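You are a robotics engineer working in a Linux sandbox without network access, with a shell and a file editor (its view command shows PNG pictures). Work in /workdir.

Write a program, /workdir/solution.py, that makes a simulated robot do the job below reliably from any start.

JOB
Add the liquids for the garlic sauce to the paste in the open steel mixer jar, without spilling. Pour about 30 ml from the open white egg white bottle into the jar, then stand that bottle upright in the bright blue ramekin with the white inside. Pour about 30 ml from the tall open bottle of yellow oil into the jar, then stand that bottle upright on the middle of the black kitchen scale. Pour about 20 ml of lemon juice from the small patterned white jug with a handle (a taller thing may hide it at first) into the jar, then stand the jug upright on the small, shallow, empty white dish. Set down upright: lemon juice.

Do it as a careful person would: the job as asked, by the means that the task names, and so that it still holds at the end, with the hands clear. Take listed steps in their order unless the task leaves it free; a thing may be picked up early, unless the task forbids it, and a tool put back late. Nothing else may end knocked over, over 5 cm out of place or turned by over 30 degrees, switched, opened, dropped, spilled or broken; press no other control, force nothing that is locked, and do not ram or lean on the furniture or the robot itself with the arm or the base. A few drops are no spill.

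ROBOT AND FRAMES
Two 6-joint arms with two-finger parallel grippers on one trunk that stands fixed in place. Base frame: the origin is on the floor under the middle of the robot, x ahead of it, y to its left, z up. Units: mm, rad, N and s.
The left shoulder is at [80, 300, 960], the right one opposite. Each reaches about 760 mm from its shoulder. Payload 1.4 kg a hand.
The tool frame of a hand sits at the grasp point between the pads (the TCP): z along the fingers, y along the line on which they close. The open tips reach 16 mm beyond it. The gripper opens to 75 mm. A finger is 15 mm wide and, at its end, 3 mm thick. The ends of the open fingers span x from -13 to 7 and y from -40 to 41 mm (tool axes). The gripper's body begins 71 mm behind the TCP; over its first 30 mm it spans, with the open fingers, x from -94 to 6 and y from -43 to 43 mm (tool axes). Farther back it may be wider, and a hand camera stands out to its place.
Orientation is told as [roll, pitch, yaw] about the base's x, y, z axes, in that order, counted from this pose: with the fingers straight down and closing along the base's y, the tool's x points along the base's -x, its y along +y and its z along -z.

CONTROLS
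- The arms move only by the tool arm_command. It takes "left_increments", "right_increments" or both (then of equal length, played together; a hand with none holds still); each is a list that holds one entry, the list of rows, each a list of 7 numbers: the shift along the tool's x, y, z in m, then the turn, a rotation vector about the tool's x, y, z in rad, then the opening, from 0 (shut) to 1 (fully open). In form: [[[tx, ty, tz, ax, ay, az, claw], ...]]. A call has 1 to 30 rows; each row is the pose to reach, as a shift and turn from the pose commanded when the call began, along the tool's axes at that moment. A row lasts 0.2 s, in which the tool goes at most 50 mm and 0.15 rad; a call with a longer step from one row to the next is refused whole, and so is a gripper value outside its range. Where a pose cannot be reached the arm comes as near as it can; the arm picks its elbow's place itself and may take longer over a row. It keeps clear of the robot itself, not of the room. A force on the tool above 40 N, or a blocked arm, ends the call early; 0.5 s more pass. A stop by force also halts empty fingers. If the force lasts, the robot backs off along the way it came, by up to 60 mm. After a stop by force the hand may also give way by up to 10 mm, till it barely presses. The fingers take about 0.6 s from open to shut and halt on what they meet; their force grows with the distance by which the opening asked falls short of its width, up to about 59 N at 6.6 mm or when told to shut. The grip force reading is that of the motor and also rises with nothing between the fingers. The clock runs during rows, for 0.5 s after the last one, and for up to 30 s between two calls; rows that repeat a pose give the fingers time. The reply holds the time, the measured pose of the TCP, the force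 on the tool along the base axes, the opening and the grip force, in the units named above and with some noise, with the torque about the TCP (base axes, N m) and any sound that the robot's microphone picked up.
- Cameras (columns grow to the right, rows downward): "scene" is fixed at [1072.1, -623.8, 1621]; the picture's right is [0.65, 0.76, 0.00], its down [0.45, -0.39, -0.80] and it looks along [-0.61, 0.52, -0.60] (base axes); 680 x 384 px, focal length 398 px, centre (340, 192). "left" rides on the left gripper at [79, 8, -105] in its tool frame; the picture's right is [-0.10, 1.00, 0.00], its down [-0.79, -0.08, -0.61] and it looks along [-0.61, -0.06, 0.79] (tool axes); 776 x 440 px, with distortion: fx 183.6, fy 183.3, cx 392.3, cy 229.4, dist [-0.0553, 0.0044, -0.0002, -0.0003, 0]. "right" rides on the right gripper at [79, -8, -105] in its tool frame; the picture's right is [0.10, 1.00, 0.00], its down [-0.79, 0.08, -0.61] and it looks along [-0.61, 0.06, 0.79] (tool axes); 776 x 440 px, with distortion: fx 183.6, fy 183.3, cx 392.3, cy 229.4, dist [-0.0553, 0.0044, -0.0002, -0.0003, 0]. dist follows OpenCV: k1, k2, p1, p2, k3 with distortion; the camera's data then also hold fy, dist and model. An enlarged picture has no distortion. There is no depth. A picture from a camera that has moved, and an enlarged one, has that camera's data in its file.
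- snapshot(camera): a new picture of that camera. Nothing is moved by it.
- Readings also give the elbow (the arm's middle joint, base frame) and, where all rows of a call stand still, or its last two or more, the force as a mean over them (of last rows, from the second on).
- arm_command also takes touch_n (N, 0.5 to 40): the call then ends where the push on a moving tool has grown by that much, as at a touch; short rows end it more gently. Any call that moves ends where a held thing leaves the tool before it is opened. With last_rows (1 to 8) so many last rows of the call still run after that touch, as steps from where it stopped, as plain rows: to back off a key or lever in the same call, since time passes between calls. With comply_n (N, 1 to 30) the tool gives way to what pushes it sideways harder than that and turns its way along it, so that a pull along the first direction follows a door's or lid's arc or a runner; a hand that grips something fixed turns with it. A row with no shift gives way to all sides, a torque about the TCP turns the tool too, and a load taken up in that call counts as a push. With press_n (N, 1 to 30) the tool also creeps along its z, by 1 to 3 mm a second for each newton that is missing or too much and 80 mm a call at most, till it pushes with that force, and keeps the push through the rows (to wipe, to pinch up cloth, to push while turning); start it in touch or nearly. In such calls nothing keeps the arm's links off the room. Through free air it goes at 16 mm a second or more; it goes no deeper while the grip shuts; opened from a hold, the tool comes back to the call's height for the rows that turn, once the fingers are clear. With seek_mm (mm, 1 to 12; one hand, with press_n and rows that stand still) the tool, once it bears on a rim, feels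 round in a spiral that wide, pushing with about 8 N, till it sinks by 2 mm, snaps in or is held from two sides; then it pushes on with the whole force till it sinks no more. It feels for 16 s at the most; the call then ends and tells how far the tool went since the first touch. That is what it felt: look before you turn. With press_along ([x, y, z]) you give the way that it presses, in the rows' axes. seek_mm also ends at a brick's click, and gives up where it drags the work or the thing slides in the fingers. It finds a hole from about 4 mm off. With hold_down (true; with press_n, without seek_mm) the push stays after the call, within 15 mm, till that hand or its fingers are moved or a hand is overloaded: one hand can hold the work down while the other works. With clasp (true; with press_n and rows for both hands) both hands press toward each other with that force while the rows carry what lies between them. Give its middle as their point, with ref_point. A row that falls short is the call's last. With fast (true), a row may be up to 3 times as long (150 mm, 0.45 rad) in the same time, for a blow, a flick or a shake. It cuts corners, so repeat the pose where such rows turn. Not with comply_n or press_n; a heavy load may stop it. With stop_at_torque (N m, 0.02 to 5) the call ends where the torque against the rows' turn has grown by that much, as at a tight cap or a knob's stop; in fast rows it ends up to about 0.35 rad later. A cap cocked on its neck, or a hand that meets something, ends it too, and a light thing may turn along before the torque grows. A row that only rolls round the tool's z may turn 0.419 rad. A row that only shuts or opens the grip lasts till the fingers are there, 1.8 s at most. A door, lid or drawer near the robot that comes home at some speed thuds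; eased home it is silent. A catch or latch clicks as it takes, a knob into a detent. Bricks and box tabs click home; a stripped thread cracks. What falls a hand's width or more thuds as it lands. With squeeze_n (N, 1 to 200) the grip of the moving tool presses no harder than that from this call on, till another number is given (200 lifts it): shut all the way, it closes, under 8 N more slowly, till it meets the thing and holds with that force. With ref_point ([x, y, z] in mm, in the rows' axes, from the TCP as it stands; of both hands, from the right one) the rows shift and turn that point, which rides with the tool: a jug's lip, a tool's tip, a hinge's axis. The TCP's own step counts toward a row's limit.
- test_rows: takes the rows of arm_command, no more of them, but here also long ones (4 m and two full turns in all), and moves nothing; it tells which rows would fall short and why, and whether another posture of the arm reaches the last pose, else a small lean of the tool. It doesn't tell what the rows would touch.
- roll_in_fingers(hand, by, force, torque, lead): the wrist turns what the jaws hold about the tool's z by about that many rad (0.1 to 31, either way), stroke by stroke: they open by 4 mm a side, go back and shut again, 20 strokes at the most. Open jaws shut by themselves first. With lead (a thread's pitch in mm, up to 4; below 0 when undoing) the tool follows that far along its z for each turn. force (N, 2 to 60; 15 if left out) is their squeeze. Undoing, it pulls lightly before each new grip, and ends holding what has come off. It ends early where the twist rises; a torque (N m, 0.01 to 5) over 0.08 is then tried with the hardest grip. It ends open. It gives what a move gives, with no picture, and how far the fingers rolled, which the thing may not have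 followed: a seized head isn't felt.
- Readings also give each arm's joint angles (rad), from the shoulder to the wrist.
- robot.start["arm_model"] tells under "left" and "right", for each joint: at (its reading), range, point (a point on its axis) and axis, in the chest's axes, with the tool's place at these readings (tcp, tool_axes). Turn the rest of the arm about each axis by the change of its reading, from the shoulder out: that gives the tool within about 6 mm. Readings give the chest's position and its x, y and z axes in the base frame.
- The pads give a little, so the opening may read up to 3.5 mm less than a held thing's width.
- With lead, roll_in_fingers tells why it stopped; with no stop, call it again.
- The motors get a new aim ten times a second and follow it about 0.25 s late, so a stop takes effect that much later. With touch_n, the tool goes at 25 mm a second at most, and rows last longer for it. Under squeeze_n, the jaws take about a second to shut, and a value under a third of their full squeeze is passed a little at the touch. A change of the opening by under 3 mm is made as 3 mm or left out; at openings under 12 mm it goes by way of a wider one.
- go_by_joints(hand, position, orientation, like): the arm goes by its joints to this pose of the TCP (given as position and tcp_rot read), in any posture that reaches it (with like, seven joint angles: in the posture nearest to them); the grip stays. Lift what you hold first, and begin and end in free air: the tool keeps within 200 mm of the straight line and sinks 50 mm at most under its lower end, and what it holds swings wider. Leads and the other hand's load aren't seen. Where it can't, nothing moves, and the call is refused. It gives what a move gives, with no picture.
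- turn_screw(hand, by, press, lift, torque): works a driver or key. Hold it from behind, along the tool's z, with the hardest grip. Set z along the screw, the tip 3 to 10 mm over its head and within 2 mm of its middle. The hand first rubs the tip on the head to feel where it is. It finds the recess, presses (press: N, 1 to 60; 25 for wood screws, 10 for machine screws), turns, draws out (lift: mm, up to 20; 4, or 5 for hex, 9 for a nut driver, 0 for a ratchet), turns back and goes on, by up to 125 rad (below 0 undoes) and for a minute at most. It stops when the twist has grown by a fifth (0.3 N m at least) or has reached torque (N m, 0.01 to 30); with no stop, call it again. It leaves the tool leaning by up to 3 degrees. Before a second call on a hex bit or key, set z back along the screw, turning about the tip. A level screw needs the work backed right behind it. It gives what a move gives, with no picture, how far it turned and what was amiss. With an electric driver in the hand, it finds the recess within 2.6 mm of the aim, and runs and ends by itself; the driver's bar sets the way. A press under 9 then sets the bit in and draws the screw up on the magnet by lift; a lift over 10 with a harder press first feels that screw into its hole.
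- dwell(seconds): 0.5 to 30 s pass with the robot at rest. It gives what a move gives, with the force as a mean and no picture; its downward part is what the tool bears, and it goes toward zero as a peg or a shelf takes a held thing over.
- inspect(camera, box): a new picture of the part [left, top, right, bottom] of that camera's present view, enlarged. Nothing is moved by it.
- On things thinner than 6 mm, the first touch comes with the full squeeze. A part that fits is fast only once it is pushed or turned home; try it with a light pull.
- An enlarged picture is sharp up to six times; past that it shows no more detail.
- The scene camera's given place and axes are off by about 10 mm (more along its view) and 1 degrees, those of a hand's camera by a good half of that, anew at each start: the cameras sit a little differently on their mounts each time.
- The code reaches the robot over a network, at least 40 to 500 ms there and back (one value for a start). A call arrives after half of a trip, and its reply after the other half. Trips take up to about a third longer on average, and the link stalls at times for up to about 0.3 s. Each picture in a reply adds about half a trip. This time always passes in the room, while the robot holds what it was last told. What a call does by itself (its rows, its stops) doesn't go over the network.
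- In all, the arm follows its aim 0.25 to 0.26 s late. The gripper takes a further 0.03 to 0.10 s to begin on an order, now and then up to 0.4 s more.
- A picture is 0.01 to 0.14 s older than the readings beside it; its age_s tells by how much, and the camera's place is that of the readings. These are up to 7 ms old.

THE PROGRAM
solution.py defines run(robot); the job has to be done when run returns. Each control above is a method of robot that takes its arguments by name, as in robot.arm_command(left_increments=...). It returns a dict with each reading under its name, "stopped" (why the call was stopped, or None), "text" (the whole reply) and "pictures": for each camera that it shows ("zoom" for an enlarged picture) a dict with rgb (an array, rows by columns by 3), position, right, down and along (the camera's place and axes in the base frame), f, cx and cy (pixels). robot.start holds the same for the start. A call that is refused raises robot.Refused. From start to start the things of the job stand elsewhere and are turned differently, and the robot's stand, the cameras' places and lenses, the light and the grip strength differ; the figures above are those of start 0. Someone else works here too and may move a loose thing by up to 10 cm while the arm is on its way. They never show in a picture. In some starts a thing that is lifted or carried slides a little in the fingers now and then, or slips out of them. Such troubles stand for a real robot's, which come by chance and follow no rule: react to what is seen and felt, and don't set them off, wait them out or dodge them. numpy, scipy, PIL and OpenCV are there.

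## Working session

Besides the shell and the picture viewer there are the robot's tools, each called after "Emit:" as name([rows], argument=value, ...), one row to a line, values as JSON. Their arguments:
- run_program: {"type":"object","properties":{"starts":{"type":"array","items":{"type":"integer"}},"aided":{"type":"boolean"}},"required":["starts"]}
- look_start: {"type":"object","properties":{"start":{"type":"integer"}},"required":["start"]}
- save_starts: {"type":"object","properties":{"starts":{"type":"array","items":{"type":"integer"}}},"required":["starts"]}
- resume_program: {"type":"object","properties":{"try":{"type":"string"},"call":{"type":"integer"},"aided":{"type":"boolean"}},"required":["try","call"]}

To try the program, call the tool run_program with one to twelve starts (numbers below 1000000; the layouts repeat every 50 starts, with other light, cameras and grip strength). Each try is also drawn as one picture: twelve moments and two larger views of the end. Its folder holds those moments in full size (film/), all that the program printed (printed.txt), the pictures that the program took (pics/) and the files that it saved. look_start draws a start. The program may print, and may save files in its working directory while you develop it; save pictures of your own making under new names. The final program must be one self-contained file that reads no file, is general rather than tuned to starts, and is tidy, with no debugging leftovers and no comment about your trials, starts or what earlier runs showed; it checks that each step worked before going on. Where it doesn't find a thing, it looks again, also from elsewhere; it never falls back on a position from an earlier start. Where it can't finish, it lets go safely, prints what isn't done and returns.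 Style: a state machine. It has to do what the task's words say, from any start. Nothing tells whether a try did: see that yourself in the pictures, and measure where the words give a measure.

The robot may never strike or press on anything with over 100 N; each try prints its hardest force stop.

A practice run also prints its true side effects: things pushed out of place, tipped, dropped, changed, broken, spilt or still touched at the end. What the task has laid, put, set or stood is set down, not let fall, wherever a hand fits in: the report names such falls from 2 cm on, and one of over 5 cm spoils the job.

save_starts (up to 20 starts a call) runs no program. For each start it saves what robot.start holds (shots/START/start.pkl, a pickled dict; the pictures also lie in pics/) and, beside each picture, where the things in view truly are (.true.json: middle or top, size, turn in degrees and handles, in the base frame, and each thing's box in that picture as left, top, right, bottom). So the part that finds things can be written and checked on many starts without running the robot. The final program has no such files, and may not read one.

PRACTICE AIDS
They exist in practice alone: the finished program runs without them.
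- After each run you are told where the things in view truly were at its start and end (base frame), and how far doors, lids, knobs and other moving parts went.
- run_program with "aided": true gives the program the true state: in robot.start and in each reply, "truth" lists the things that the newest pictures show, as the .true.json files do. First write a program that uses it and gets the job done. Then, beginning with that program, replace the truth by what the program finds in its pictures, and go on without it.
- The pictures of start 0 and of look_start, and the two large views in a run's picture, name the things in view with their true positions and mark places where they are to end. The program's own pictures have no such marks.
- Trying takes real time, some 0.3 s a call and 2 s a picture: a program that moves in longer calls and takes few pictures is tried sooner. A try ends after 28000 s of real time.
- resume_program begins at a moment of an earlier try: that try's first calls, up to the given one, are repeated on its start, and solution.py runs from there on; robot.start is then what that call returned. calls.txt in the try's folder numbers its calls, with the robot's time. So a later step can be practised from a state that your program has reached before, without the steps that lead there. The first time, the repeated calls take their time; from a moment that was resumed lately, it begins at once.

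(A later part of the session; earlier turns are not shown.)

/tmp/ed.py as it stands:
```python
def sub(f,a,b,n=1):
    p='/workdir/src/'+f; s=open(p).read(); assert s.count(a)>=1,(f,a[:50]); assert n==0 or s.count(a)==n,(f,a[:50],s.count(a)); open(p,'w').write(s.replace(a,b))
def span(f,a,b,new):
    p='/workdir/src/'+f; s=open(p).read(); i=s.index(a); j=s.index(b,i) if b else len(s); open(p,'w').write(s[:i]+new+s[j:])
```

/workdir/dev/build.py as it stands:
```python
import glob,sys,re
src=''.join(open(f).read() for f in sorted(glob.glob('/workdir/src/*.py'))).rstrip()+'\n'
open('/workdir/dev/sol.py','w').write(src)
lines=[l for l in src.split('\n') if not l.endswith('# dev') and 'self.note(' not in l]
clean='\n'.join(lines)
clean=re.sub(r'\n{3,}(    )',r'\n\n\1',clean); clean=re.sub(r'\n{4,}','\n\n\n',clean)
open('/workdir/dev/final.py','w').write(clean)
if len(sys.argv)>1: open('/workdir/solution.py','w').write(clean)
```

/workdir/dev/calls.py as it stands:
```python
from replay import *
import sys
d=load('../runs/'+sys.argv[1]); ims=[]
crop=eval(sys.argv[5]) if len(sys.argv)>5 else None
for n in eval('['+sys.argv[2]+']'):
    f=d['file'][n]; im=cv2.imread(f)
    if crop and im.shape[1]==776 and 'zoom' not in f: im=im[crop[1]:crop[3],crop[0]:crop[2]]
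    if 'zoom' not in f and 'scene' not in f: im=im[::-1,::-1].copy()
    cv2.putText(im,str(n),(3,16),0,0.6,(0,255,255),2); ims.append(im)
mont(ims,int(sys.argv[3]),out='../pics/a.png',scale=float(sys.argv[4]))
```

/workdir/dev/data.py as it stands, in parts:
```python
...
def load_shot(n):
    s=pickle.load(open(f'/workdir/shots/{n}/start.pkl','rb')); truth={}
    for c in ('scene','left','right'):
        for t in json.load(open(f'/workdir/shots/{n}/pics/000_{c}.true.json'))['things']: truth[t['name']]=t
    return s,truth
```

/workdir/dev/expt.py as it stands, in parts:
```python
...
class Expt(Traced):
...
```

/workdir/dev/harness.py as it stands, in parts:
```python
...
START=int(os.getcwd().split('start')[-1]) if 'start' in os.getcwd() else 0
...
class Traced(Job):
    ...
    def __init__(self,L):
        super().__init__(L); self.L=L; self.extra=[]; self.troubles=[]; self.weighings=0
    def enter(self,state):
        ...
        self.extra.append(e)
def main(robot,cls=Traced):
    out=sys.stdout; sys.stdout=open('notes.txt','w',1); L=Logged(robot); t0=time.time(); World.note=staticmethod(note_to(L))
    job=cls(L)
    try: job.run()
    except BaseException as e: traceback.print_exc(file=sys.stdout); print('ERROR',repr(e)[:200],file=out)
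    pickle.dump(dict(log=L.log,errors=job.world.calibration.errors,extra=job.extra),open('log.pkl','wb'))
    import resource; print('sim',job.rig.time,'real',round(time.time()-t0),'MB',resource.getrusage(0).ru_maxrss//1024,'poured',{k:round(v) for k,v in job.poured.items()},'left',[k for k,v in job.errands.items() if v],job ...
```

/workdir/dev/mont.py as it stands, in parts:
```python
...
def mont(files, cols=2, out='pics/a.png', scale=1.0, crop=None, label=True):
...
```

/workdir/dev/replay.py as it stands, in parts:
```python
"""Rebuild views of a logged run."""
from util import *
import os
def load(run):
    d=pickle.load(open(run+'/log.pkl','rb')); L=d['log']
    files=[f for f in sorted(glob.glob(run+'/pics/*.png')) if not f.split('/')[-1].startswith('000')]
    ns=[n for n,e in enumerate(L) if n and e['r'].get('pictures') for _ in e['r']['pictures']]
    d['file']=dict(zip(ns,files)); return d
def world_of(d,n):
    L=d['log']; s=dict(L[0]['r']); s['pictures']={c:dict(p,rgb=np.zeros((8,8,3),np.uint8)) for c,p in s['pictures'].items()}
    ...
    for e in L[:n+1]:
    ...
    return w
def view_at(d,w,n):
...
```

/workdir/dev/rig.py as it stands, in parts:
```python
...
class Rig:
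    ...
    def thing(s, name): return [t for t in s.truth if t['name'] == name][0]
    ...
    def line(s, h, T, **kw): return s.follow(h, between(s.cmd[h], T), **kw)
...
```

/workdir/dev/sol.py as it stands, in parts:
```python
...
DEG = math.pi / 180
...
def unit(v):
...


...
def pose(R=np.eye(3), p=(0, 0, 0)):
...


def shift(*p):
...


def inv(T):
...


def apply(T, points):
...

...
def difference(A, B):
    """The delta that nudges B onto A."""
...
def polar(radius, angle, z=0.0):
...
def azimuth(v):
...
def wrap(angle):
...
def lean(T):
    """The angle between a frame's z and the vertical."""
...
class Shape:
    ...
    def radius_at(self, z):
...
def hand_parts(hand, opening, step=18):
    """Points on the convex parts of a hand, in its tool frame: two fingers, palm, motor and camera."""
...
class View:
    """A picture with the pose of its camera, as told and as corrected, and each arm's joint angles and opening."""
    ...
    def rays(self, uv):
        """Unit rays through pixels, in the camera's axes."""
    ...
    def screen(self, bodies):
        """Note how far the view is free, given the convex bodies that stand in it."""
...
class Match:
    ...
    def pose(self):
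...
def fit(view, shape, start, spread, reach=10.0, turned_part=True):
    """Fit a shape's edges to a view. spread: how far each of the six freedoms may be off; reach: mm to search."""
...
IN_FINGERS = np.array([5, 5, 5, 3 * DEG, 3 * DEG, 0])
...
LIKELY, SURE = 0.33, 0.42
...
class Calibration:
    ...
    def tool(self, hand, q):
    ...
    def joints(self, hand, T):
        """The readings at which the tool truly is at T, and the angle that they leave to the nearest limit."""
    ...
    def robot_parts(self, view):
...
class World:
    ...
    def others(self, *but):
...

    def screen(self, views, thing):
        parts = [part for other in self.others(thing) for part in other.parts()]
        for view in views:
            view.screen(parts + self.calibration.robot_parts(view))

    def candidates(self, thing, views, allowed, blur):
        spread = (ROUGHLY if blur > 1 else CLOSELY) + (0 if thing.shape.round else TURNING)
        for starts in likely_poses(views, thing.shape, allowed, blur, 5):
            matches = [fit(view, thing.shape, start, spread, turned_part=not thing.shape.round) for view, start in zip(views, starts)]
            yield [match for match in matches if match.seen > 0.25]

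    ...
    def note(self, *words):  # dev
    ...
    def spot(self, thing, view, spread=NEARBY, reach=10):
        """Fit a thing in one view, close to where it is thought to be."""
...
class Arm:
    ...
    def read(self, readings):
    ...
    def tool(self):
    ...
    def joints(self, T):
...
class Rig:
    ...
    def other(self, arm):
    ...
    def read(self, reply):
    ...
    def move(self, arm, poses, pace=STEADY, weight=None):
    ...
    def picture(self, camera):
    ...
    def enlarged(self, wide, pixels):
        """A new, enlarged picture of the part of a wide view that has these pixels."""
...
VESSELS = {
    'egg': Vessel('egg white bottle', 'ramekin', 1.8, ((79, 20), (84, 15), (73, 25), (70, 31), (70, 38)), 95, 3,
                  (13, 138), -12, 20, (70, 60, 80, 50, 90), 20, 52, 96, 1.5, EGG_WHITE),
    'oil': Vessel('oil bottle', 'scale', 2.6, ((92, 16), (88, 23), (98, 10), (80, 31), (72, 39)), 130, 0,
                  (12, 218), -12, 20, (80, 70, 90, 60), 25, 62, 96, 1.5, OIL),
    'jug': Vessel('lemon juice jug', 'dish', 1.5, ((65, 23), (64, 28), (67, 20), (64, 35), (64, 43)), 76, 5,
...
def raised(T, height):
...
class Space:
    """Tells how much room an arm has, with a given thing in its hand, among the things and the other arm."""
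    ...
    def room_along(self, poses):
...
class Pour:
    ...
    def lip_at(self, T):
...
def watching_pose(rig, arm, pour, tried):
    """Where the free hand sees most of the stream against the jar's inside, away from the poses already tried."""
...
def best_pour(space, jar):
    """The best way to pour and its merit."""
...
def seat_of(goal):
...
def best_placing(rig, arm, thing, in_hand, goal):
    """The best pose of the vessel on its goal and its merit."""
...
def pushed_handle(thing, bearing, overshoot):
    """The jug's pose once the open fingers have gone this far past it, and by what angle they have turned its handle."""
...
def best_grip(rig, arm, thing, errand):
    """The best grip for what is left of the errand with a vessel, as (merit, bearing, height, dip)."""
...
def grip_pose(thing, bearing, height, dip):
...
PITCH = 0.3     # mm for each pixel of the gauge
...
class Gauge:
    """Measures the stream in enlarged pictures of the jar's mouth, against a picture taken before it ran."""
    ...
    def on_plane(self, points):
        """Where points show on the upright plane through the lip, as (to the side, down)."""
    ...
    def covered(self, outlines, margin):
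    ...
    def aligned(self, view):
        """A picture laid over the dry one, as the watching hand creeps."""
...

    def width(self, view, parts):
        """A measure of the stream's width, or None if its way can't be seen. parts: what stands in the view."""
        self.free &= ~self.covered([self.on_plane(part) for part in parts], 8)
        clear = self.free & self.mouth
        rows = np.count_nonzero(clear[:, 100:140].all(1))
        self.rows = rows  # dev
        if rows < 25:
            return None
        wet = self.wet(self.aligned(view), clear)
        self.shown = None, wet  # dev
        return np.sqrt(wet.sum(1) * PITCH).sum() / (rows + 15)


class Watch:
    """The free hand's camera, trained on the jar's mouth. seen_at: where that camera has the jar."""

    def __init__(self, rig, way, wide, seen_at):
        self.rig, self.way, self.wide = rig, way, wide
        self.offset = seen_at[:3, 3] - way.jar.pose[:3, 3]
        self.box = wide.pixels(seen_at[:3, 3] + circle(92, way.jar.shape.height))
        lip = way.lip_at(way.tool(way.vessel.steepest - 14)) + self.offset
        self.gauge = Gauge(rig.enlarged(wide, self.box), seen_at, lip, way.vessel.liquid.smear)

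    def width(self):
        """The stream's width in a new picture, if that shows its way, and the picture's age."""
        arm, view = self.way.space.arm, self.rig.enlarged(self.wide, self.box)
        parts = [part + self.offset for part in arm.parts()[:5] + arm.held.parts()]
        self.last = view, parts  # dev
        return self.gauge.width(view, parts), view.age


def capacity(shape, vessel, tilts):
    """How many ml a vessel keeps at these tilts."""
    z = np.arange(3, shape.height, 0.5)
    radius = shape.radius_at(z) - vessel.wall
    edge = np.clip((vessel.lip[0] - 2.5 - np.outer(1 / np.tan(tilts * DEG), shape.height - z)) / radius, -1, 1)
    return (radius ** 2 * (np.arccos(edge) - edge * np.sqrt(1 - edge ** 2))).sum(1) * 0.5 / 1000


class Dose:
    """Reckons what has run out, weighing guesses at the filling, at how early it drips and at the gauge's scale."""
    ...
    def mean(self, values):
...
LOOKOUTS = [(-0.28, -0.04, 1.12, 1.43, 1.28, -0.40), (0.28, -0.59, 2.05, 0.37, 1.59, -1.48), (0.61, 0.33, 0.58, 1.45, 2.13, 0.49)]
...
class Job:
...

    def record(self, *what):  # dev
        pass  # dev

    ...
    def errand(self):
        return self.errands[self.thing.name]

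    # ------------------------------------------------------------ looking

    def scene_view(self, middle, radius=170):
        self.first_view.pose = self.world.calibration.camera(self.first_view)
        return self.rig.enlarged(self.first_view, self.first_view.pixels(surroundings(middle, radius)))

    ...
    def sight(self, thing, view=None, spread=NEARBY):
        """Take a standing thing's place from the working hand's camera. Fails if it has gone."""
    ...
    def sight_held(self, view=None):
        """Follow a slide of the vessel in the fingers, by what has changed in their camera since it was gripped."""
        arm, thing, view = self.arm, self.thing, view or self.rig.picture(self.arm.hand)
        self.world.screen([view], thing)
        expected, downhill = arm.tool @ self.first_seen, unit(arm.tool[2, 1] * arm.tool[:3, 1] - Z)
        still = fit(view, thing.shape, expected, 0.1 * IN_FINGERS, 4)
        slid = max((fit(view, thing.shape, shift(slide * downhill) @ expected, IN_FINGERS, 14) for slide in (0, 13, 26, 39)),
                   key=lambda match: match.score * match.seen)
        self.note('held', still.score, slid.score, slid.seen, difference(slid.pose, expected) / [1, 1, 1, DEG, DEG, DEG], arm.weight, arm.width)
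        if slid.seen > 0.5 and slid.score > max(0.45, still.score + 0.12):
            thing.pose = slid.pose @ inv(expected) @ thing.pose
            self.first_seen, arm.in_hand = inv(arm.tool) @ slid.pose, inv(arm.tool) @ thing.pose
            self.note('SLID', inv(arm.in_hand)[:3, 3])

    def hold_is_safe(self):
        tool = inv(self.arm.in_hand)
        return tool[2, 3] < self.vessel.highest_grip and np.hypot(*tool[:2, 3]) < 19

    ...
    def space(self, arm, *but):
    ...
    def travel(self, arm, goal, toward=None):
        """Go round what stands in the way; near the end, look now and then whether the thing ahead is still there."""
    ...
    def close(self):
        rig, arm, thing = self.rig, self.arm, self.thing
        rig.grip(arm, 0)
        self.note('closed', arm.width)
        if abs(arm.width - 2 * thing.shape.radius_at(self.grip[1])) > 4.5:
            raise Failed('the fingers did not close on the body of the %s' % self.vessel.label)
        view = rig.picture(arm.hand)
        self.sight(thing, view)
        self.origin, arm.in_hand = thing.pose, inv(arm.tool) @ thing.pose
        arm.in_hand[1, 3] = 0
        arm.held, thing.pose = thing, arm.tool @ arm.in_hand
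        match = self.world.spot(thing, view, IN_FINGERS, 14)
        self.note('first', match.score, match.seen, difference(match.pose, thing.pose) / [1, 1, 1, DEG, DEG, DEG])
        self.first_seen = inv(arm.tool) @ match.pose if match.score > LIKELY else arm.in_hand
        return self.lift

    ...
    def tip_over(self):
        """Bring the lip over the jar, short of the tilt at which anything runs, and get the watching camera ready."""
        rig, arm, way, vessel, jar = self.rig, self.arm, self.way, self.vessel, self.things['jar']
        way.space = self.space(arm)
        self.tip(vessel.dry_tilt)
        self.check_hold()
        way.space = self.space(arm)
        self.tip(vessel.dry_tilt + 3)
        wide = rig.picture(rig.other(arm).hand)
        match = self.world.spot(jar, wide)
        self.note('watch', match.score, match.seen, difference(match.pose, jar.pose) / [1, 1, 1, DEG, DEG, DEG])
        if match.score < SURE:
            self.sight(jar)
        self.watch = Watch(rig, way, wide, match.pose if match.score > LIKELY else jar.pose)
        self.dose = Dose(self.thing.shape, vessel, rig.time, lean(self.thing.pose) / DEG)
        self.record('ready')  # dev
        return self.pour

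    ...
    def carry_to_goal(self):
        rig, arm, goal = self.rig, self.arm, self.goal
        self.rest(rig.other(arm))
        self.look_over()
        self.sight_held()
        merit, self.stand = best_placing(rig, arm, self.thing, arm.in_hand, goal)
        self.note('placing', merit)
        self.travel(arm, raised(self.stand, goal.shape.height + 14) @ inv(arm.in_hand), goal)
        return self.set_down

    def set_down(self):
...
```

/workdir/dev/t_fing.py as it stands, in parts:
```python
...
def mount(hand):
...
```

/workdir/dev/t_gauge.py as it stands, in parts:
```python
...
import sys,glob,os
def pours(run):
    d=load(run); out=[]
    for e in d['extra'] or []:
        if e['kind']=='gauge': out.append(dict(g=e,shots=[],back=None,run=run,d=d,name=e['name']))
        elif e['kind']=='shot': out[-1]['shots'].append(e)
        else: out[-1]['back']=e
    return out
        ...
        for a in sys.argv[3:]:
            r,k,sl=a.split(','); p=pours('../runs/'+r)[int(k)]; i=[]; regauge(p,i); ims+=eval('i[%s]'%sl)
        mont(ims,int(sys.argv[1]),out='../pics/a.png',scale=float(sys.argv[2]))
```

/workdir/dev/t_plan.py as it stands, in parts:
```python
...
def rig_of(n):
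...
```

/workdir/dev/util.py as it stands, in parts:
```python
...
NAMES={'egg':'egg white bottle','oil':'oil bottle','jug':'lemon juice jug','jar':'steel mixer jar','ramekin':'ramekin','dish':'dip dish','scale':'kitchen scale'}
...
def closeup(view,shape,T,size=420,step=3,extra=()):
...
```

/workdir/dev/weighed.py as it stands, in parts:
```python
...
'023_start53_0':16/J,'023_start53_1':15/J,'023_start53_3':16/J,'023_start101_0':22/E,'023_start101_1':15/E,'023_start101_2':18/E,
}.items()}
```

```bash
cd /workdir/dev; python3 - <<'E'
from replay import *
for run in sorted(glob.glob('../runs/02[35]*')):
    if not os.path.exists(run+'/log.pkl'): continue
    L=pickle.load(open(run+'/log.pkl','rb'))['log']; N=open(run+'/notes.txt').read().split('\n')
    for i,l in enumerate(N):
        if 'STATE lift' in l and ' held ' in N[i+1]:
            k=N[i-2].split()[2]; n0=int(N[i-1].split()[0]); n=int(N[i+1].split()[0])
            tr=lambda n:[t for t in L[n]['r'].get('truth') or [] if t['name']==NAMES.get(k)]
            a,b=tr(n0),tr(n); h=L[n]['kw']['camera']
            print(run[8:],k,'tilt',a and a[0]['tilt'],b and b[0]['tilt'],'dz',a and b and round(b[0]['centre'][2]-a[0]['centre'][2]-L[n-1]['r'][h+'_position'][2]+L[n0-1]['r'][h+'_position'][2]),'|',N[i-1][10:57],'|',N[i+1][9:62],'SLID'*('SLID' in N[i+2]))
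E
```

```text
023_start101 egg tilt 0 0 dz -2 | 0.52 0.96 [-1.7 -0.2  0.4 -1.   2.   0. ] | 0.59 0.65 0.94 [ 2.   2.4  0.8  1.2 -1.   0. ] 1.89 5 
023_start101 egg tilt 0 0 dz 0 | 0.59 0.91 [-0.3  0.8 -0.1  0.3  0.5 -0. ] | 0.63 0.64 0.95 [-0.5  0.1 -0.1  0.   0.2  0. ] 1.53 5 
023_start101 egg tilt 0 0 dz 0 | 0.58 0.92 [-0.3 -0.  -0.1 -0.1  0.5  0. ] | 0.64 0.64 0.95 [-0.6  0.  -0.2  0.   0.3  0. ] 1.36 5 
023_start101 egg tilt 0 1 dz 0 | 0.60 0.92 [-0.1 -0.5 -0.  -0.4  0.3  0. ] | 0.64 0.64 0.95 [-0.5  0.2 -0.1  0.1  0.2 -0. ] 1.32 5 
023_start11 oil tilt 0 0 dz -3 | 0.60 0.71 [ 0.  -0.3 -0.  -0.5  0.2  0. ] | 0.62 0.62 0.72 [-0.3  0.4 -0.   0.2  0.1  0. ] 2.21 5 Traceback (most recent call last):
  File "<stdin>", line 9, in <module>
KeyError: 'camera'
```

```bash
cd /workdir/dev; cat > t_lift.py <<'E'
from replay import *
import sys
for run in sorted(glob.glob('../runs/'+sys.argv[1]+'*')):
    if not os.path.exists(run+'/log.pkl'): continue
    L=pickle.load(open(run+'/log.pkl','rb'))['log']; N=open(run+'/notes.txt').read().split('\n')
    for i,l in enumerate(N):
        if 'STATE lift' in l and N[i+1].split()[1]=='held':
            k=N[i-2].split()[2]; n0=int(N[i-1].split()[0]); n=int(N[i+1].split()[0])
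            tr=lambda n:[t for t in L[n]['r'].get('truth') or [] if t['name']==NAMES.get(k)]
            a,b=tr(n0),tr(n); h=L[n]['kw']['camera']
            if k!='jug' and not any('SLID' in x for x in N[i:i+3]): continue
            print(run[8:],k,'tilt',a and a[0]['tilt'],b and b[0]['tilt'],'dz',a and b and round(b[0]['centre'][2]-a[0]['centre'][2]-L[n-1]['r'][h+'_position'][2]+L[n0-1]['r'][h+'_position'][2]),'|',N[i-1][10:52],'|',N[i+1][9:56],'SLID'*('SLID' in N[i+2]))
E
python3 t_lift.py '02[35]'; grep -B3 SLID ../runs/023_start101/notes.txt | grep STATE
```

```text
023_start11 jug tilt 0 0 dz -1 | 0.56 0.90 [-0.3  0.5  0.  -0.2  0.7  0.2] | 0.50 0.57 0.95 [ 0.7 -0.2 -0.5 -0.5 -6.2 -0. ]  
023_start11 jug tilt 0 0 dz -1 | 0.58 0.66 [-0.2  0.6  0.1  0.5 -0.   7.9] | 0.54 0.57 0.87 [ 0.   0.4 -0.2  0.6 -1.8  0. ]  
023_start11 jug tilt 1 1 dz -1 | 0.56 0.81 [-0.1 -2.3  0.4 -3.5  0.7 -1.6] | 0.50 0.59 0.99 [ 0.7  1.9 -1.3  4.8 -2.   0. ]  
023_start5 jug tilt 1 1 dz -2 | 0.50 0.86 [ 2.8  1.4  2.3  0.3  2.5 -2.1] | 0.40 0.49 0.91 [-1.  -0.5 -1.9  0.2 -4.6  0. ]  
023_start53 oil tilt 0 2 dz -46 | 0.59 0.66 [-0.5  0.5 -0.  -0.3  0.4 -0. ] | 0.27 0.56 0.76 [ -9.3  -0.7 -45.5   1.    2.9   SLID
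023_start53 jug tilt 2 3 dz -2 | 0.53 0.88 [-1.1 -3.1 -0.1 -3.   1.4 -1.1] | 0.54 0.56 0.91 [-1.2 -0.4 -0.7  0.1 -2.9  0. ]  
023_start53 jug tilt 0 1 dz -1 | 0.63 0.68 [-0.5  0.3 -0.1  0.2  0.9 -0.1] | 0.57 0.59 0.86 [ 0.3  0.4 -0.5  0.4 -1.4  0. ]  
023_start53 jug tilt 1 1 dz -1 | 0.57 0.67 [ 0.3  1.3 -0.1  1.6 -0.5  0. ] | 0.63 0.63 0.83 [ 1.3  0.3  0.3  0.3 -0.6  0. ]  
023_start53 jug tilt 0 0 dz -1 | 0.59 0.67 [-0.4  0.1 -0.1 -0.1  0.8 -0.1] | 0.58 0.59 0.91 [-0.3  0.7 -0.6  0.8 -0.4 -0. ]  
025_start150 egg tilt 0 1 dz -2 | 0.48 0.91 [-2.5 -0.2 -0.  -1.2  2.5  0. ] | 0.51 0.64 0.88 [ 3.6  2.6  1.   1.3 -2.  -0. ]  SLID
025_start153 jug tilt 0 0 dz -2 | 0.55 0.79 [ 0.6 -0.2 -0.  -0.3 -1.3  0.2] | 0.51 0.53 0.86 [-0.5  0.  -0.9  0.5 -3.8  0. ]  
025_start153 jug tilt 0 0 dz 0 | 0.65 0.58 [-0.5  0.3 -0.1  0.7  0.8  0.3] | 0.62 0.64 0.84 [ 0.3 -0.2 -0.1 -0.4 -2.1  0. ]  
025_start153 jug tilt 0 0 dz 0 | 0.61 0.69 [-0.7 -0.3 -0.1 -0.3  1.2 -0.2] | 0.54 0.57 0.91 [ 0.3  0.7 -0.5  0.8 -1.3  0. ]  
025_start153 jug tilt 0 0 dz -1 | 0.51 0.72 [-2.6  2.2 -0.9  2.  -0.6  0.3] | 0.57 0.61 0.90 [ 2.2 -1.3  0.6 -1.1 -0.5 -0. ]  
025_start61 jug tilt 0 0 dz -1 | 0.51 0.83 [ 2.1  0.   1.8 -0.8  2.6 -0.1] | 0.40 0.57 0.86 [ 1.   0.7 -1.2  2.2 -6.6  0. ]  SLID
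025_start8 jug tilt 0 1 dz -1 | 0.56 0.80 [-0.9 -0.5  0.2 -0.1  2.2  0.5] | 0.52 0.58 0.87 [ 1.2  0.2 -1.   1.4 -6.   0. ]  
 53 STATE set_down 83.50
 98 STATE tip_over 129.50
176 STATE set_down 194.50
310 STATE set_down 310.00
```

```bash
cd /workdir/dev; python3 - <<'E'
from replay import *
for run,k,ns in [('023_start101','egg',(46,54,57,62,100,177,182,311,316,445,450)),('023_start53','jug',(249,549)),('023_start5','jug',(402,409)),('025_start153','jug',(97,)),('025_start61','jug',(298,360,366))]:
    L=pickle.load(open('../runs/'+run+'/log.pkl','rb'))['log']
    print(run,[(n,[(t['tilt'],round(t['centre'][2]-[e for e in L[:n+1] if 'right_position' in e['r']][-1]['r']['right_position'][2])) for t in L[n]['r'].get('truth') or [] if t['name']==NAMES[k]]) for n in ns])
E
sed -n '/STATE lift/,+22p' ../runs/023_start101/notes.txt | head -24 | cut -c1-120
```

```text
023_start101 [(46, [(0, -6)]), (54, [(4, -3)]), (57, [(1, -2)]), (62, [(0, -28)]), (100, [(51, -3)]), (177, [(4, -9)]), (182, [(0, -8)]), (311, [(1, -7)]), (316, [(1, -6)]), (445, [(4, -9)]), (450, [(3, -8)])]
023_start53 [(249, [(6, -36)]), (549, [(7, -36)])]
023_start5 [(402, [(1, -27)]), (409, [(0, -26)])]
025_start153 [(97, [(1, -34)])]
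025_start61 [(298, [(6, -41)]), (360, [(7, -42)]), (366, [(6, -40)])]
 40 STATE lift 68.90
 42 held 0.59 0.65 0.94 [ 2.   2.4  0.8  1.2 -1.   0. ] 1.89 53.80
 42 STATE choose 71.80
 42 STATE carry_to_goal 71.80
 47 stays jar 1.01 [0.59 0.61 0.63 0.50 0.58] [0.43 1.00 1.00 0.37 0.36]
 47 stays scale 0.28 [0.57 0.48 0.38] [0.35 0.71 0.37]
 48 held 0.59 0.65 0.94 [ 2.   2.4  0.8  1.1 -1.   0. ] 1.89 53.80
 48 placing 32.79
 50 sight scale 0.78 0.26 [ 5.3 -4.8  0.   0.1 -0.   0.6]
 52 sight scale 0.53 0.52 [ 0.9  1.9  0.7 -0.  -0.   0.1]
 53 STATE set_down 83.50
 54 held 0.36 0.60 0.94 [ 6.4 -0.1 -0.7 -0.2 -4.7  0. ] 2.01 53.60
 54 SLID [ 0.4  0.2 80.8]
 54 sight scale 0.45 0.55 [ 1.1 -2.9  0.7  0.3  0.1 -0.4]
 56 over [ 0.2 -0.9  4.8 -0.1 -0.  -0.4]
 58 down [ 1.6 -0.1 -0.3 -0.1 -0.5  0.2] [0.1 0.  0.2 0.3 0.3 0.2]
 58 STATE release 89.50
 61 sight egg 0.58 0.98 [ 3.3  2.2 -0.  -0.1  0.   0. ]
 61 sight scale 0.35 0.86 [-3.8  2.3  0.5  0.5  0.3 -0.1]
 64 stays scale 0.16 [0.48 0.24 0.36] [0.59 0.48 0.86]
 64 find scale 0.16 [0.23 0.32 0.72]
 64 seated [ 3.3  2.2 -0. ] 0.11
 67 STATE choose 96.90
 84 STATE lift 114.30
```

```bash
cd /workdir/dev; awk '$1>=108 && $1<=136' ../runs/025_start61/notes.txt | cut -c1-120; awk '$1>=98 && $1<=117' ../runs/025_start8/notes.txt | cut -c1-120;  python3 - <<'E'
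from replay import *
L=pickle.load(open('../runs/025_start61/log.pkl','rb'))['log']
print([(n,[(t['centre'],t['tilt']) for t in L[n]['r'].get('truth') or [] if t['name']==NAMES['egg']]) for n in range(122,133)])
E
```

```text
109 stays oil 0.50 [0.55 0.58 0.42] [0.51 0.82 0.90]
109 stays jug 0.34 [0.74 0.49] [0.41 0.82]
109 stays jar 0.70 [0.66 0.73 0.56 0.57] [0.52 0.42 0.40 0.80]
109 stays ramekin 0.73 [0.82 0.47] [1.00 1.00]
109 stays dish 0.74 [0.54 0.56 0.87 0.69] [0.47 0.47 0.48 1.00]
109 stays scale 1.62 [0.81 0.86 0.78 0.79] [0.45 0.84 0.77 1.00]
110 held 0.61 0.61 1.00 [-0.4 -0.1  0.  -0.2  0.2 -0. ] 2.07 55.20
110 placing 32.73
112 sight ramekin 0.00 0.00 [ 0.  0. -0. -0. -0. -0.]
115 stays ramekin 0.73 [0.83 0.47] [1.00 1.00]
117 sight ramekin 0.34 0.24 [-7.7  6.8 -2.1  0.1  0.  -0. ]
120 stays ramekin 0.66 [0.80 0.43] [1.00 0.98]
121 STATE set_down 127.80
122 held 0.59 0.59 1.00 [ 0.2 -0.3  0.1 -0.1 -0.  -0. ] 1.25 55.20
122 sight ramekin 0.29 0.31 [-9.5  5.9 -2.8  0.2  0.1  0. ]
125 stays ramekin 0.48 [0.73 0.30 0.39] [0.79 0.31 1.00]
127 over [ 0.2 -1.   6.5  0.   0.1 -0.1]
129 down [ 0.3  0.3  3.  -0.1 -0.7  0.1] [ 0.   0.5  0.1  0.1 -0.1 -0.1]
129 STATE release 134.60
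132 sight egg 0.38 1.00 [-5.1  0.1  1.6  1.   2.5  0. ]
135 stays egg 0.29 [0.64 0.39 0.33] [0.74 0.93 0.93]
135 sight ramekin 0.52 0.84 [-4.4  3.5  3.3 -0.  -0.4 -0. ]
135 seated [ 4.4 -3.5 -3.3] None
135 STATE choose 138.20
135 STATE approach 138.20
 99 stays oil 0.92 [0.54 0.52 0.50 0.55] [1.00 1.00 0.76 1.00]
 99 stays jug 0.75 [0.58 0.61 0.61] [0.36 1.00 1.00]
 99 stays jar 0.98 [0.65 0.61 0.62 0.52 0.69] [0.59 0.92 0.35 0.53 0.69]
 99 stays ramekin 0.99 [0.74 0.85 0.54] [1.00 0.48 1.00]
 99 stays dish 1.96 [0.89 0.90 0.92 0.80] [1.00 1.00 0.35 1.00]
 99 stays scale 1.50 [0.81 0.88 0.90] [0.84 0.78 0.96]
100 held 0.61 0.65 0.89 [ 1.9 -1.3  0.5 -0.5 -0.8 -0. ] 2.06 54.40
100 placing 35.00
102 sight ramekin 0.00 0.00 [ 0. -0.  0. -0. -0. -0.]
105 stays ramekin 0.71 [0.73 0.54] [1.00 1.00]
107 sight ramekin 0.70 0.39 [-2.9  4.4  2.2  0.3 -0.1 -0. ]
108 STATE set_down 123.50
109 held 0.60 0.66 0.88 [ 2.6  0.4  0.6  0.4 -1.1  0. ] 1.54 54.40
109 sight ramekin 0.62 0.42 [-0.6  1.9  0.8  0.2 -0.3 -0. ]
111 over [-0.8  1.3  5.8 -0.1 -0.   0.3]
113 down [-0.7  0.2 -1.6  0.2 -0.  -0.1] [ 0.   0.3 -0.1 -0.1  0.   0.2]
113 STATE release 129.80
116 sight egg 0.42 0.98 [-1.3 -1.2 -1.   0.1  1.4 -0. ]
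116 sight ramekin 0.58 0.84 [ 1.6 -3.3 -1.  -0.  -0.5 -0. ]
116 seated [-2.9  2.1 -0. ] 1.39
116 STATE choose 133.20
116 STATE approach 133.20
[(122, [([662.0, 290.0, 1037.0], 1)]), (123, [([662.0, 290.0, 1037.0], 1)]), (124, [([662.0, 290.0, 1037.0], 1)]), (125, [([662.0, 290.0, 1037.0], 1)]), (126, [([660.0, 292.0, 1018.0], 0)]), (127, [([661.0, 292.0, 980.0], 0)]), (128, [([661.0, 293.0, 977.0], 0)]), (129, [([661.0, 293.0, 977.0], 0)]), (130, [([662.0, 292.0, 977.0], 0)]), (131, [([662.0, 292.0, 977.0], 0)]), (132, [([662.0, 292.0, 977.0], 0)])]
```

```bash
cd /workdir/dev; cat > /tmp/v.py <<'E'
import sys; sys.path.insert(0,'/workdir/dev')
from replay import *
ims=[]
for run,n,k in [('025_start61',117,'ramekin'),('025_start61',122,'ramekin'),('025_start61',132,'egg'),('025_start8',109,'ramekin')]:
    d=load('../runs/'+run); w=world_of(d,n); v=view_at(d,w,n); th=w.things[k]; th.pose=shift(6.5,-1,0)@th.pose
    if k=='ramekin': w.things['egg'].pose=None if 0 else w.things['egg'].pose
    m=w.spot(th,v); print(m.score,m.seen,difference(m.pose,th.pose)[:3]); ims.append(closeup(v,th.shape,m.pose,380,4))
mont(ims,4,out='../pics/a.png')
E
python3 /tmp/v.py
```

```text
0.3355722034000641 0.23684210526315788 [-7.25  8.79 -1.98]
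0.41998052246939205 0.2903225806451613 [-3.8   9.19  2.67]
0.40664054782523484 0.8075117370892019 [-4.65  5.27  3.69]
0.659461845015213 0.3870967741935484 [-4.54 10.37  2.98]
```

View /workdir/pics/a.png

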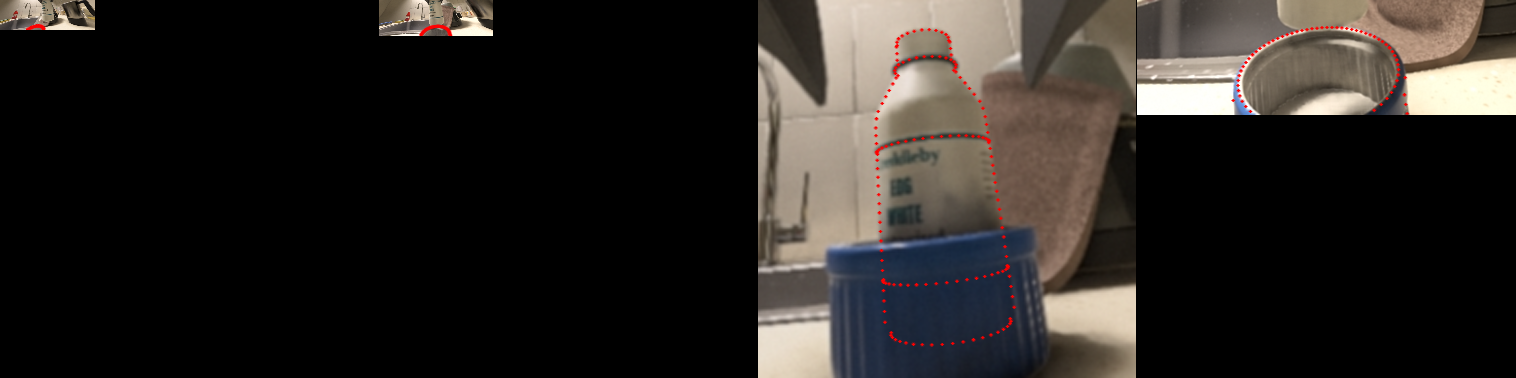

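```bash
cd /workdir/dev; cat > /tmp/e1.py <<'E'
import sys; sys.path.insert(0,'/workdir/dev')
from ed import *
span('40_world.py',"    def screen(self, views, thing):","    def candidates",'''    def screen(self, views, thing):
        """Note what may hide a thing in these views. Round things count from their near side."""
        parts = [(part, min(other.shape.radius, 35)) for other in self.others(thing) for part in other.parts()]
        for view in views:
            view.screen([part + near * unit(view.eye - part) for part, near in parts] + self.calibration.robot_parts(view))

''')
sub('80_job.py','''        still = fit(view, thing.shape, expected, 0.1 * IN_FINGERS, 4)
        slid = max((fit(view, thing.shape, shift(slide * downhill) @ expected, IN_FINGERS, 14) for slide in (0, 13, 26, 39)),''',
'''        still = fit(view, thing.shape, expected, 0.1 * IN_FINGERS, 4)
        slid = max((fit(view, thing.shape, shift(slide * downhill) @ expected, self.play, 14) for slide in (0, 13, 26, 39)),''')
sub('80_job.py',"self.world.spot(thing, view, IN_FINGERS, 14)","self.world.spot(thing, view, self.play, 14)")
sub('80_job.py','''        return self.errands[self.thing.name]
''','''        return self.errands[self.thing.name]

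    @property
    def play(self):
        """How far the held vessel may be off in the fingers. The jug's outline does not tell its lean."""
        return IN_FINGERS * np.repeat([1, 0.2 if self.thing.shape.tubes else 1], 3)
''')
sub('80_job.py','''        self.travel(arm, raised(self.stand, goal.shape.height + 14) @ inv(arm.in_hand), goal)
        return self.set_down
''','''        over = raised(self.stand, goal.shape.height + 14) @ inv(arm.in_hand)
        backs = [shift(polar(-back, azimuth(over[:3, 2]))) @ over for back in (65, 40)]
        short = next((T for T in backs if self.space(arm).room_along([T, over]) > 10), over)
        self.travel(arm, short, goal)
        if short is not over:
            self.sight(goal)
            rig.move(arm, [shift(seat_of(goal) - self.stand[:3, 3]) @ over])
        return self.set_down
''')
span('80_job.py',"        wide = rig.picture(rig.other(arm).hand)\n","        self.dose = Dose(",'''        self.watch = self.watch_from(rig.picture(rig.other(arm).hand))
        self.second = self.watch_from(self.first_view, self.scene_view(jar.pose[:3, 3]))  # dev
        if self.watch.rows < 90:
            self.watch = max(self.watch, self.watch_from(self.first_view, self.scene_view(jar.pose[:3, 3])), key=lambda watch: watch.rows)
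''')
sub('80_job.py','''    def hold_is_safe(self):''','''    def watch_from(self, wide, close=None):
        """Train the camera of a wide view on the jar, as it shows there or in a closer view."""
        jar = self.things['jar']
        match = self.world.spot(jar, close or wide)
        if match.score < SURE:
            self.sight(jar)
        watch = Watch(self.rig, self.way, wide, match.pose if match.score > LIKELY else jar.pose)
        self.note('watch', wide.camera, watch.rows, match.score, match.seen, difference(match.pose, jar.pose) / [1, 1, 1, DEG, DEG, DEG])
        return watch

    def hold_is_safe(self):''')
span('70_pour.py',"    def width(self, view, parts):","\n\nclass Watch",'''    def past(self, parts):
        """The cells that these parts leave free, and in how many rows the stream would show there."""
        free = self.free & ~self.covered([self.on_plane(part) for part in parts], 8)
        return free, np.count_nonzero((free & self.mouth)[:, 100:140].all(1))

    def width(self, view, parts):
        """A measure of the stream's width, or None if its way can't be seen. parts: what stands in the view."""
        self.free, rows = self.past(parts)
        self.rows = rows  # dev
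        if rows < 25:
            return None
        wet = self.wet(self.aligned(view), self.free & self.mouth)
        self.shown = None, wet  # dev
        return np.sqrt(wet.sum(1) * PITCH).sum() / (rows + 15)
''')
sub('70_pour.py','''    """The free hand's camera, trained''','''    """A camera, trained''')
sub('70_pour.py','''        lip = way.lip_at(way.tool(way.vessel.steepest - 14)) + self.offset
        self.gauge = Gauge(rig.enlarged(wide, self.box), seen_at, lip, way.vessel.liquid.smear)
''','''        tilt = way.vessel.steepest - 14
        self.gauge = Gauge(rig.enlarged(wide, self.box), seen_at, way.lip_at(way.tool(tilt)) + self.offset, way.vessel.liquid.smear)
        self.rows = self.gauge.past([part + self.offset for part in way.parts(tilt) + way.parts(way.vessel.dry_tilt + 3)])[1]
''')
E
python3 /tmp/e1.py; python3 build.py; sed -n '/def parts(self, tilt)/,+6p' sol.py; grep -n "def arm_parts" -A3 sol.py
```

```text
    def parts(self, tilt):
        """Points on the arm and the vessel at this tilt."""
        arm, T = self.space.arm, self.tool(tilt)
        vessel = [apply(T @ self.space.in_hand, part) for part in self.space.held.shape.parts]
        return arm.calibration.arm_parts(arm.hand, arm.joints(T)[0], 60) + vessel

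    def lip_at(self, T):
709:    def arm_parts(self, hand, q, opening):
710-        T, links = self.chain(hand, q)
711-        return [apply(T, part) for part in hand_parts(hand, opening)] + link_parts(links)
712-
```

```bash
cd /workdir/dev; cat > /tmp/e1.py <<'E'
import sys; sys.path.insert(0,'/workdir/dev')
from ed import *
span('70_pour.py',"        self.rows = self.gauge.past(","\n\ndef capacity",'''        self.rows = self.gauge.past(self.parts(way.tool(tilt)) + self.parts(way.space.arm.tool))[1]

    def parts(self, T):
        """The working hand and its vessel with the tool at T, where this camera has them."""
        arm = self.way.space.arm
        parts = hand_parts(arm.hand, arm.width) + [apply(arm.in_hand, part) for part in arm.held.shape.parts]
        return [apply(T, part) + self.offset for part in parts]

    def width(self):
        """The stream's width in a new picture, if that shows its way, and the picture's age."""
        view, parts = self.rig.enlarged(self.wide, self.box), self.parts(self.way.space.arm.tool)
        self.last = view, parts  # dev
        return self.gauge.width(view, parts), view.age
''')
sub('80_job.py','''        self.second = self.watch_from(self.first_view, self.scene_view(jar.pose[:3, 3]))  # dev
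''','''        self.by_hand = self.watch  # dev
''')
E
python3 /tmp/e1.py; python3 - <<'E'
s=open('harness.py').read()
a=s.index("    def record("); b=s.index("def main")
s=s[:a]+'''    twice=()
    def record(self,kind,flow=None):
        rig,w,d=self.rig,self.watch,self.dose; tilt=lean(self.thing.pose)/DEG
        if kind=='ready':
            self.second=None
            if self.thing.name in self.twice: self.second=self.by_hand if w is not self.by_hand else self.watch_from(self.first_view,self.scene_view(self.things['jar'].pose[:3,3]))
            self.ns={id(x):next(n for n in range(self.L.n,0,-1) if self.L.log[n]['kw'].get('camera')==x.wide.camera and self.L.log[n]['name']=='inspect') for x in (w,self.second) if x}
        for w,book in (w,self.extra),(self.second,self.extra2):
            if w is None: continue
            e=dict(kind=kind,name=self.thing.name,n=self.L.n,cycle=self.weighings,t=rig.time,began=rig.began,pause=rig.pause,tilt=tilt,hand=self.arm.hand,camera=w.wide.camera)
            if kind=='ready':
                v=w.gauge.view; e.update(kind='gauge',n=self.ns[id(w)],pose=v.pose,focal=v.focal,centre=v.centre,lip=w.gauge.lip,jar=shift(w.offset)@self.things['jar'].pose)
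            if kind=='shot':
                if w is self.second:
                    try: f2=w.width()[0]
                    except Failed: f2=-1.
                    self.note('      second',f2,'rows',w.gauge.rows); e['n']=self.L.n
                else: self.note('   t',rig.time,'cmd',self.tilt,'tilt',tilt,'flow',flow,'model',d.mean(d.flow),'poured',d.mean(d.poured),'fill',d.mean(d.filling),'rows',w.gauge.rows)
                v,parts=w.last
                e.update(age=v.age,vessel=self.thing.pose.copy(),lip=self.way.lip_at(self.arm.tool)+w.offset,pose=v.pose,focal=v.focal,centre=v.centre,weight=self.arm.weight,q=self.arm.q,parts=[p.astype(np.float32) for p in parts],flow=flow)
            book.append(e)
'''+s[b:]
s=s.replace("self.extra=[];","self.extra=[]; self.extra2=[];").replace("extra=job.extra)","extra=job.extra,extra2=job.extra2)")
open('harness.py','w').write(s)
s=open('t_gauge.py').read()
s=s.replace("def pours(run):","def pours(run,book='extra'):").replace("for e in d['extra'] or []","for e in d.get(book) or []").replace("p=pours('../runs/'+r)[int(k)]","p=pours('../runs/'+r,'extra2' if k[0]=='s' else 'extra')[int(k.strip('s'))]")
open('t_gauge.py','w').write(s)
s=open('weighed.py').read()
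s=s.replace("}.items()","'025_start150_0':28/E,'025_start150_1':28/E,'025_start150_2':34/E,'025_start153_0':21/J,'025_start153_1':18/J,\n}.items()")
open('weighed.py','w').write(s)
E
python3 build.py; sed -n '/def tip_over/,/def pour/p' sol.py; cat > t_rows.py <<'E'
from t_plan import *
class R:
    def __init__(s,g): s.g=g
    def enlarged(s,wide,px):
        lo,hi=px.min(0),px.max(0); k=(wide.size/(hi-lo)).min(); c=wide.pose[:3,:3]@wide.rays((lo+hi)/2); r=unit(np.cross(wide.pose[:3,1],c))
        return View(dict(rgb=np.zeros((*wide.size[::-1],3),np.uint8),f=wide.focal[0]*k,cx=wide.size[0]/2,cy=wide.size[1]/2,right=r,down=np.cross(c,r),along=c,position=wide.eye),wide.camera,{})
for n in eval(sys.argv[1]):
    g=rig_of(n); T=g.world.things; s=load_shot(n)[0]; scene=View(s['pictures']['scene'],'scene',{}); line=[]
    for k,v in VESSELS.items():
        a=g.arms['left' if k=='egg' else 'right']; w=g.other(a); th=T[k]
        for x in a,w: x.q=np.array(LOOKOUTS[0])
        m,b,h,d=best_grip(g,a,th,('pour','place')); G=grip_pose(th,b,h,d); gp,cost=pushed_handle(th,b,13); ih=inv(G)@pose(gp[:3,:3],th.pose[:3,3]); op=2*th.shape.radius_at(h)
        sp=Space(g,a,(),th,ih,op); pm,p=best_pour(sp,T['jar']); lm,st=best_placing(g,a,th,ih,T[v.goal]); W=watching_pose(g,w,p,[])
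        a.held,a.in_hand,a.width=th,ih,op; a.q=a.joints(p.tool(v.dry_tilt+3))[0]; hv=View(s['pictures'][w.hand],w.hand,{}); hv.pose=W@g.world.calibration.mount[w.hand]
        over=raised(st,T[v.goal].shape.height+14)@inv(ih); back=next((bk for bk in(65,40) if sp.room_along([shift(polar(-bk,azimuth(over[:3,2])))@over,over])>10),0)
        line.append(f"{k} a{wrap(p.spin-azimuth(inv(ih)[:3,2]))/DEG:.0f} n{p.nearer} g{p.gap} pm{pm:.0f} hand {Watch(R(g),p,hv,T['jar'].pose).rows} scene {Watch(R(g),p,scene,T['jar'].pose).rows} back {back}")
        a.held=None; a.width=75; th.pose=st
    print(n,' | '.join(line),flush=True)
E
(python3 t_rows.py '[0,1,4,6,8,10,11]' & python3 t_rows.py '[12,13,16,20,22,25,28]'; wait)
```

```text
    def tip_over(self):
        """Bring the lip over the jar, short of the tilt at which anything runs, and get the watching camera ready."""
        rig, arm, way, vessel, jar = self.rig, self.arm, self.way, self.vessel, self.things['jar']
        way.space = self.space(arm)
        self.tip(vessel.dry_tilt)
        self.check_hold()
        way.space = self.space(arm)
        self.tip(vessel.dry_tilt + 3)
        self.watch = self.watch_from(rig.picture(rig.other(arm).hand))
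        self.by_hand = self.watch  # dev
        if self.watch.rows < 90:
            self.watch = max(self.watch, self.watch_from(self.first_view, self.scene_view(jar.pose[:3, 3])), key=lambda watch: watch.rows)
        self.dose = Dose(self.thing.shape, vessel, rig.time, lean(self.thing.pose) / DEG)
        self.record('ready')  # dev
        return self.pour

    def pour(self):
0 egg a-80 n26 g20 pm14 hand 121 scene 326 back 65 | oil a80 n0 g20 pm18 hand 143 scene 28 back 65 | jug a85 n44 g33 pm-8 hand 79 scene 26 back 65
12 egg a-80 n26 g20 pm14 hand 121 scene 700 back 65 | oil a80 n0 g20 pm18 hand 143 scene 414 back 65 | jug a85 n44 g33 pm-8 hand 79 scene 304 back 65
1 egg a-70 n15 g20 pm18 hand 205 scene 355 back 65 | oil a80 n0 g20 pm17 hand 213 scene 0 back 65 | jug a53 n26 g20 pm10 hand 176 scene 0 back 65
13 egg a-70 n0 g20 pm19 hand 146 scene 0 back 65 | oil a80 n0 g20 pm17 hand 214 scene 306 back 65 | jug a85 n15 g45 pm1 hand 129 scene 286 back 65
4 egg a-70 n15 g20 pm18 hand 138 scene 621 back 65 | oil a80 n0 g20 pm17 hand 213 scene 0 back 65 | jug a85 n15 g45 pm1 hand 129 scene 28 back 65
16 egg a-70 n15 g20 pm18 hand 135 scene 222 back 65 | oil a80 n15 g20 pm17 hand 192 scene 0 back 65 | jug a85 n26 g45 pm-1 hand 116 scene 0 back 65
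6 egg a-70 n15 g20 pm18 hand 138 scene 0 back 65 | oil a80 n0 g20 pm17 hand 213 scene 432 back 65 | jug a-77 n15 g45 pm1 hand 194 scene 117 back 65
20 egg a-80 n26 g20 pm14 hand 121 scene 272 back 65 | oil a80 n0 g20 pm18 hand 143 scene 0 back 65 | jug a-85 n36 g45 pm-5 hand 99 scene 0 back 65
8 egg a-70 n0 g20 pm18 hand 209 scene 380 back 65 | oil a80 n0 g20 pm18 hand 212 scene 0 back 65 | jug a-69 n15 g45 pm3 hand 192 scene 62 back 65
10 egg a-70 n26 g20 pm17 hand 116 scene 394 back 65 | oil a80 n15 g20 pm18 hand 129 scene 0 back 65 | jug a-85 n26 g45 pm-3 hand 114 scene 263 back 65
22 egg a-70 n0 g20 pm19 hand 146 scene 0 back 65 | oil a80 n0 g20 pm18 hand 211 scene 346 back 65 | jug a85 n26 g45 pm-2 hand 177 scene 326 back 65
11 egg a-80 n26 g20 pm14 hand 121 scene 0 back 65 | oil a80 n0 g20 pm18 hand 143 scene 353 back 65 | jug a-85 n36 g45 pm-5 hand 99 scene 118 back 65
25 egg a-70 n26 g20 pm17 hand 121 scene 0 back 65 | oil a80 n15 g20 pm17 hand 187 scene 413 back 65 | jug a85 n15 g45 pm-0 hand 129 scene 360 back 65
28 egg a-80 n26 g20 pm14 hand 121 scene 753 back 65 | oil a80 n26 g20 pm16 hand 113 scene 505 back 65 | jug a-85 n36 g45 pm-5 hand 99 scene 665 back 65
```

```bash
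cd /workdir; sed -i 's/if self.watch.rows < 90:/if self.watch.rows < 60:/; s/rig, arm, way, vessel, jar = self.rig, self.arm, self.way, self.vessel, self.things\[.jar.\]/rig, arm, way, vessel, jar = self.rig, self.arm, self.way, self.vessel, self.things['"'jar'"']/' src/80_job.py; python3 dev/build.py; cat > solution.py <<'E'
import sys; sys.path.insert(0,'/workdir/dev')
from expt import *
Expt.which={62:'jug',78:'jug',152:'oil'}.get(START)
Expt.cycles=2 if Expt.which=='jug' else 3
Traced.twice=('jug',) if START!=152 else ('oil',)
def run(robot): main(robot,Expt if Expt.which else Traced)
E
```

```text
(no output)
```

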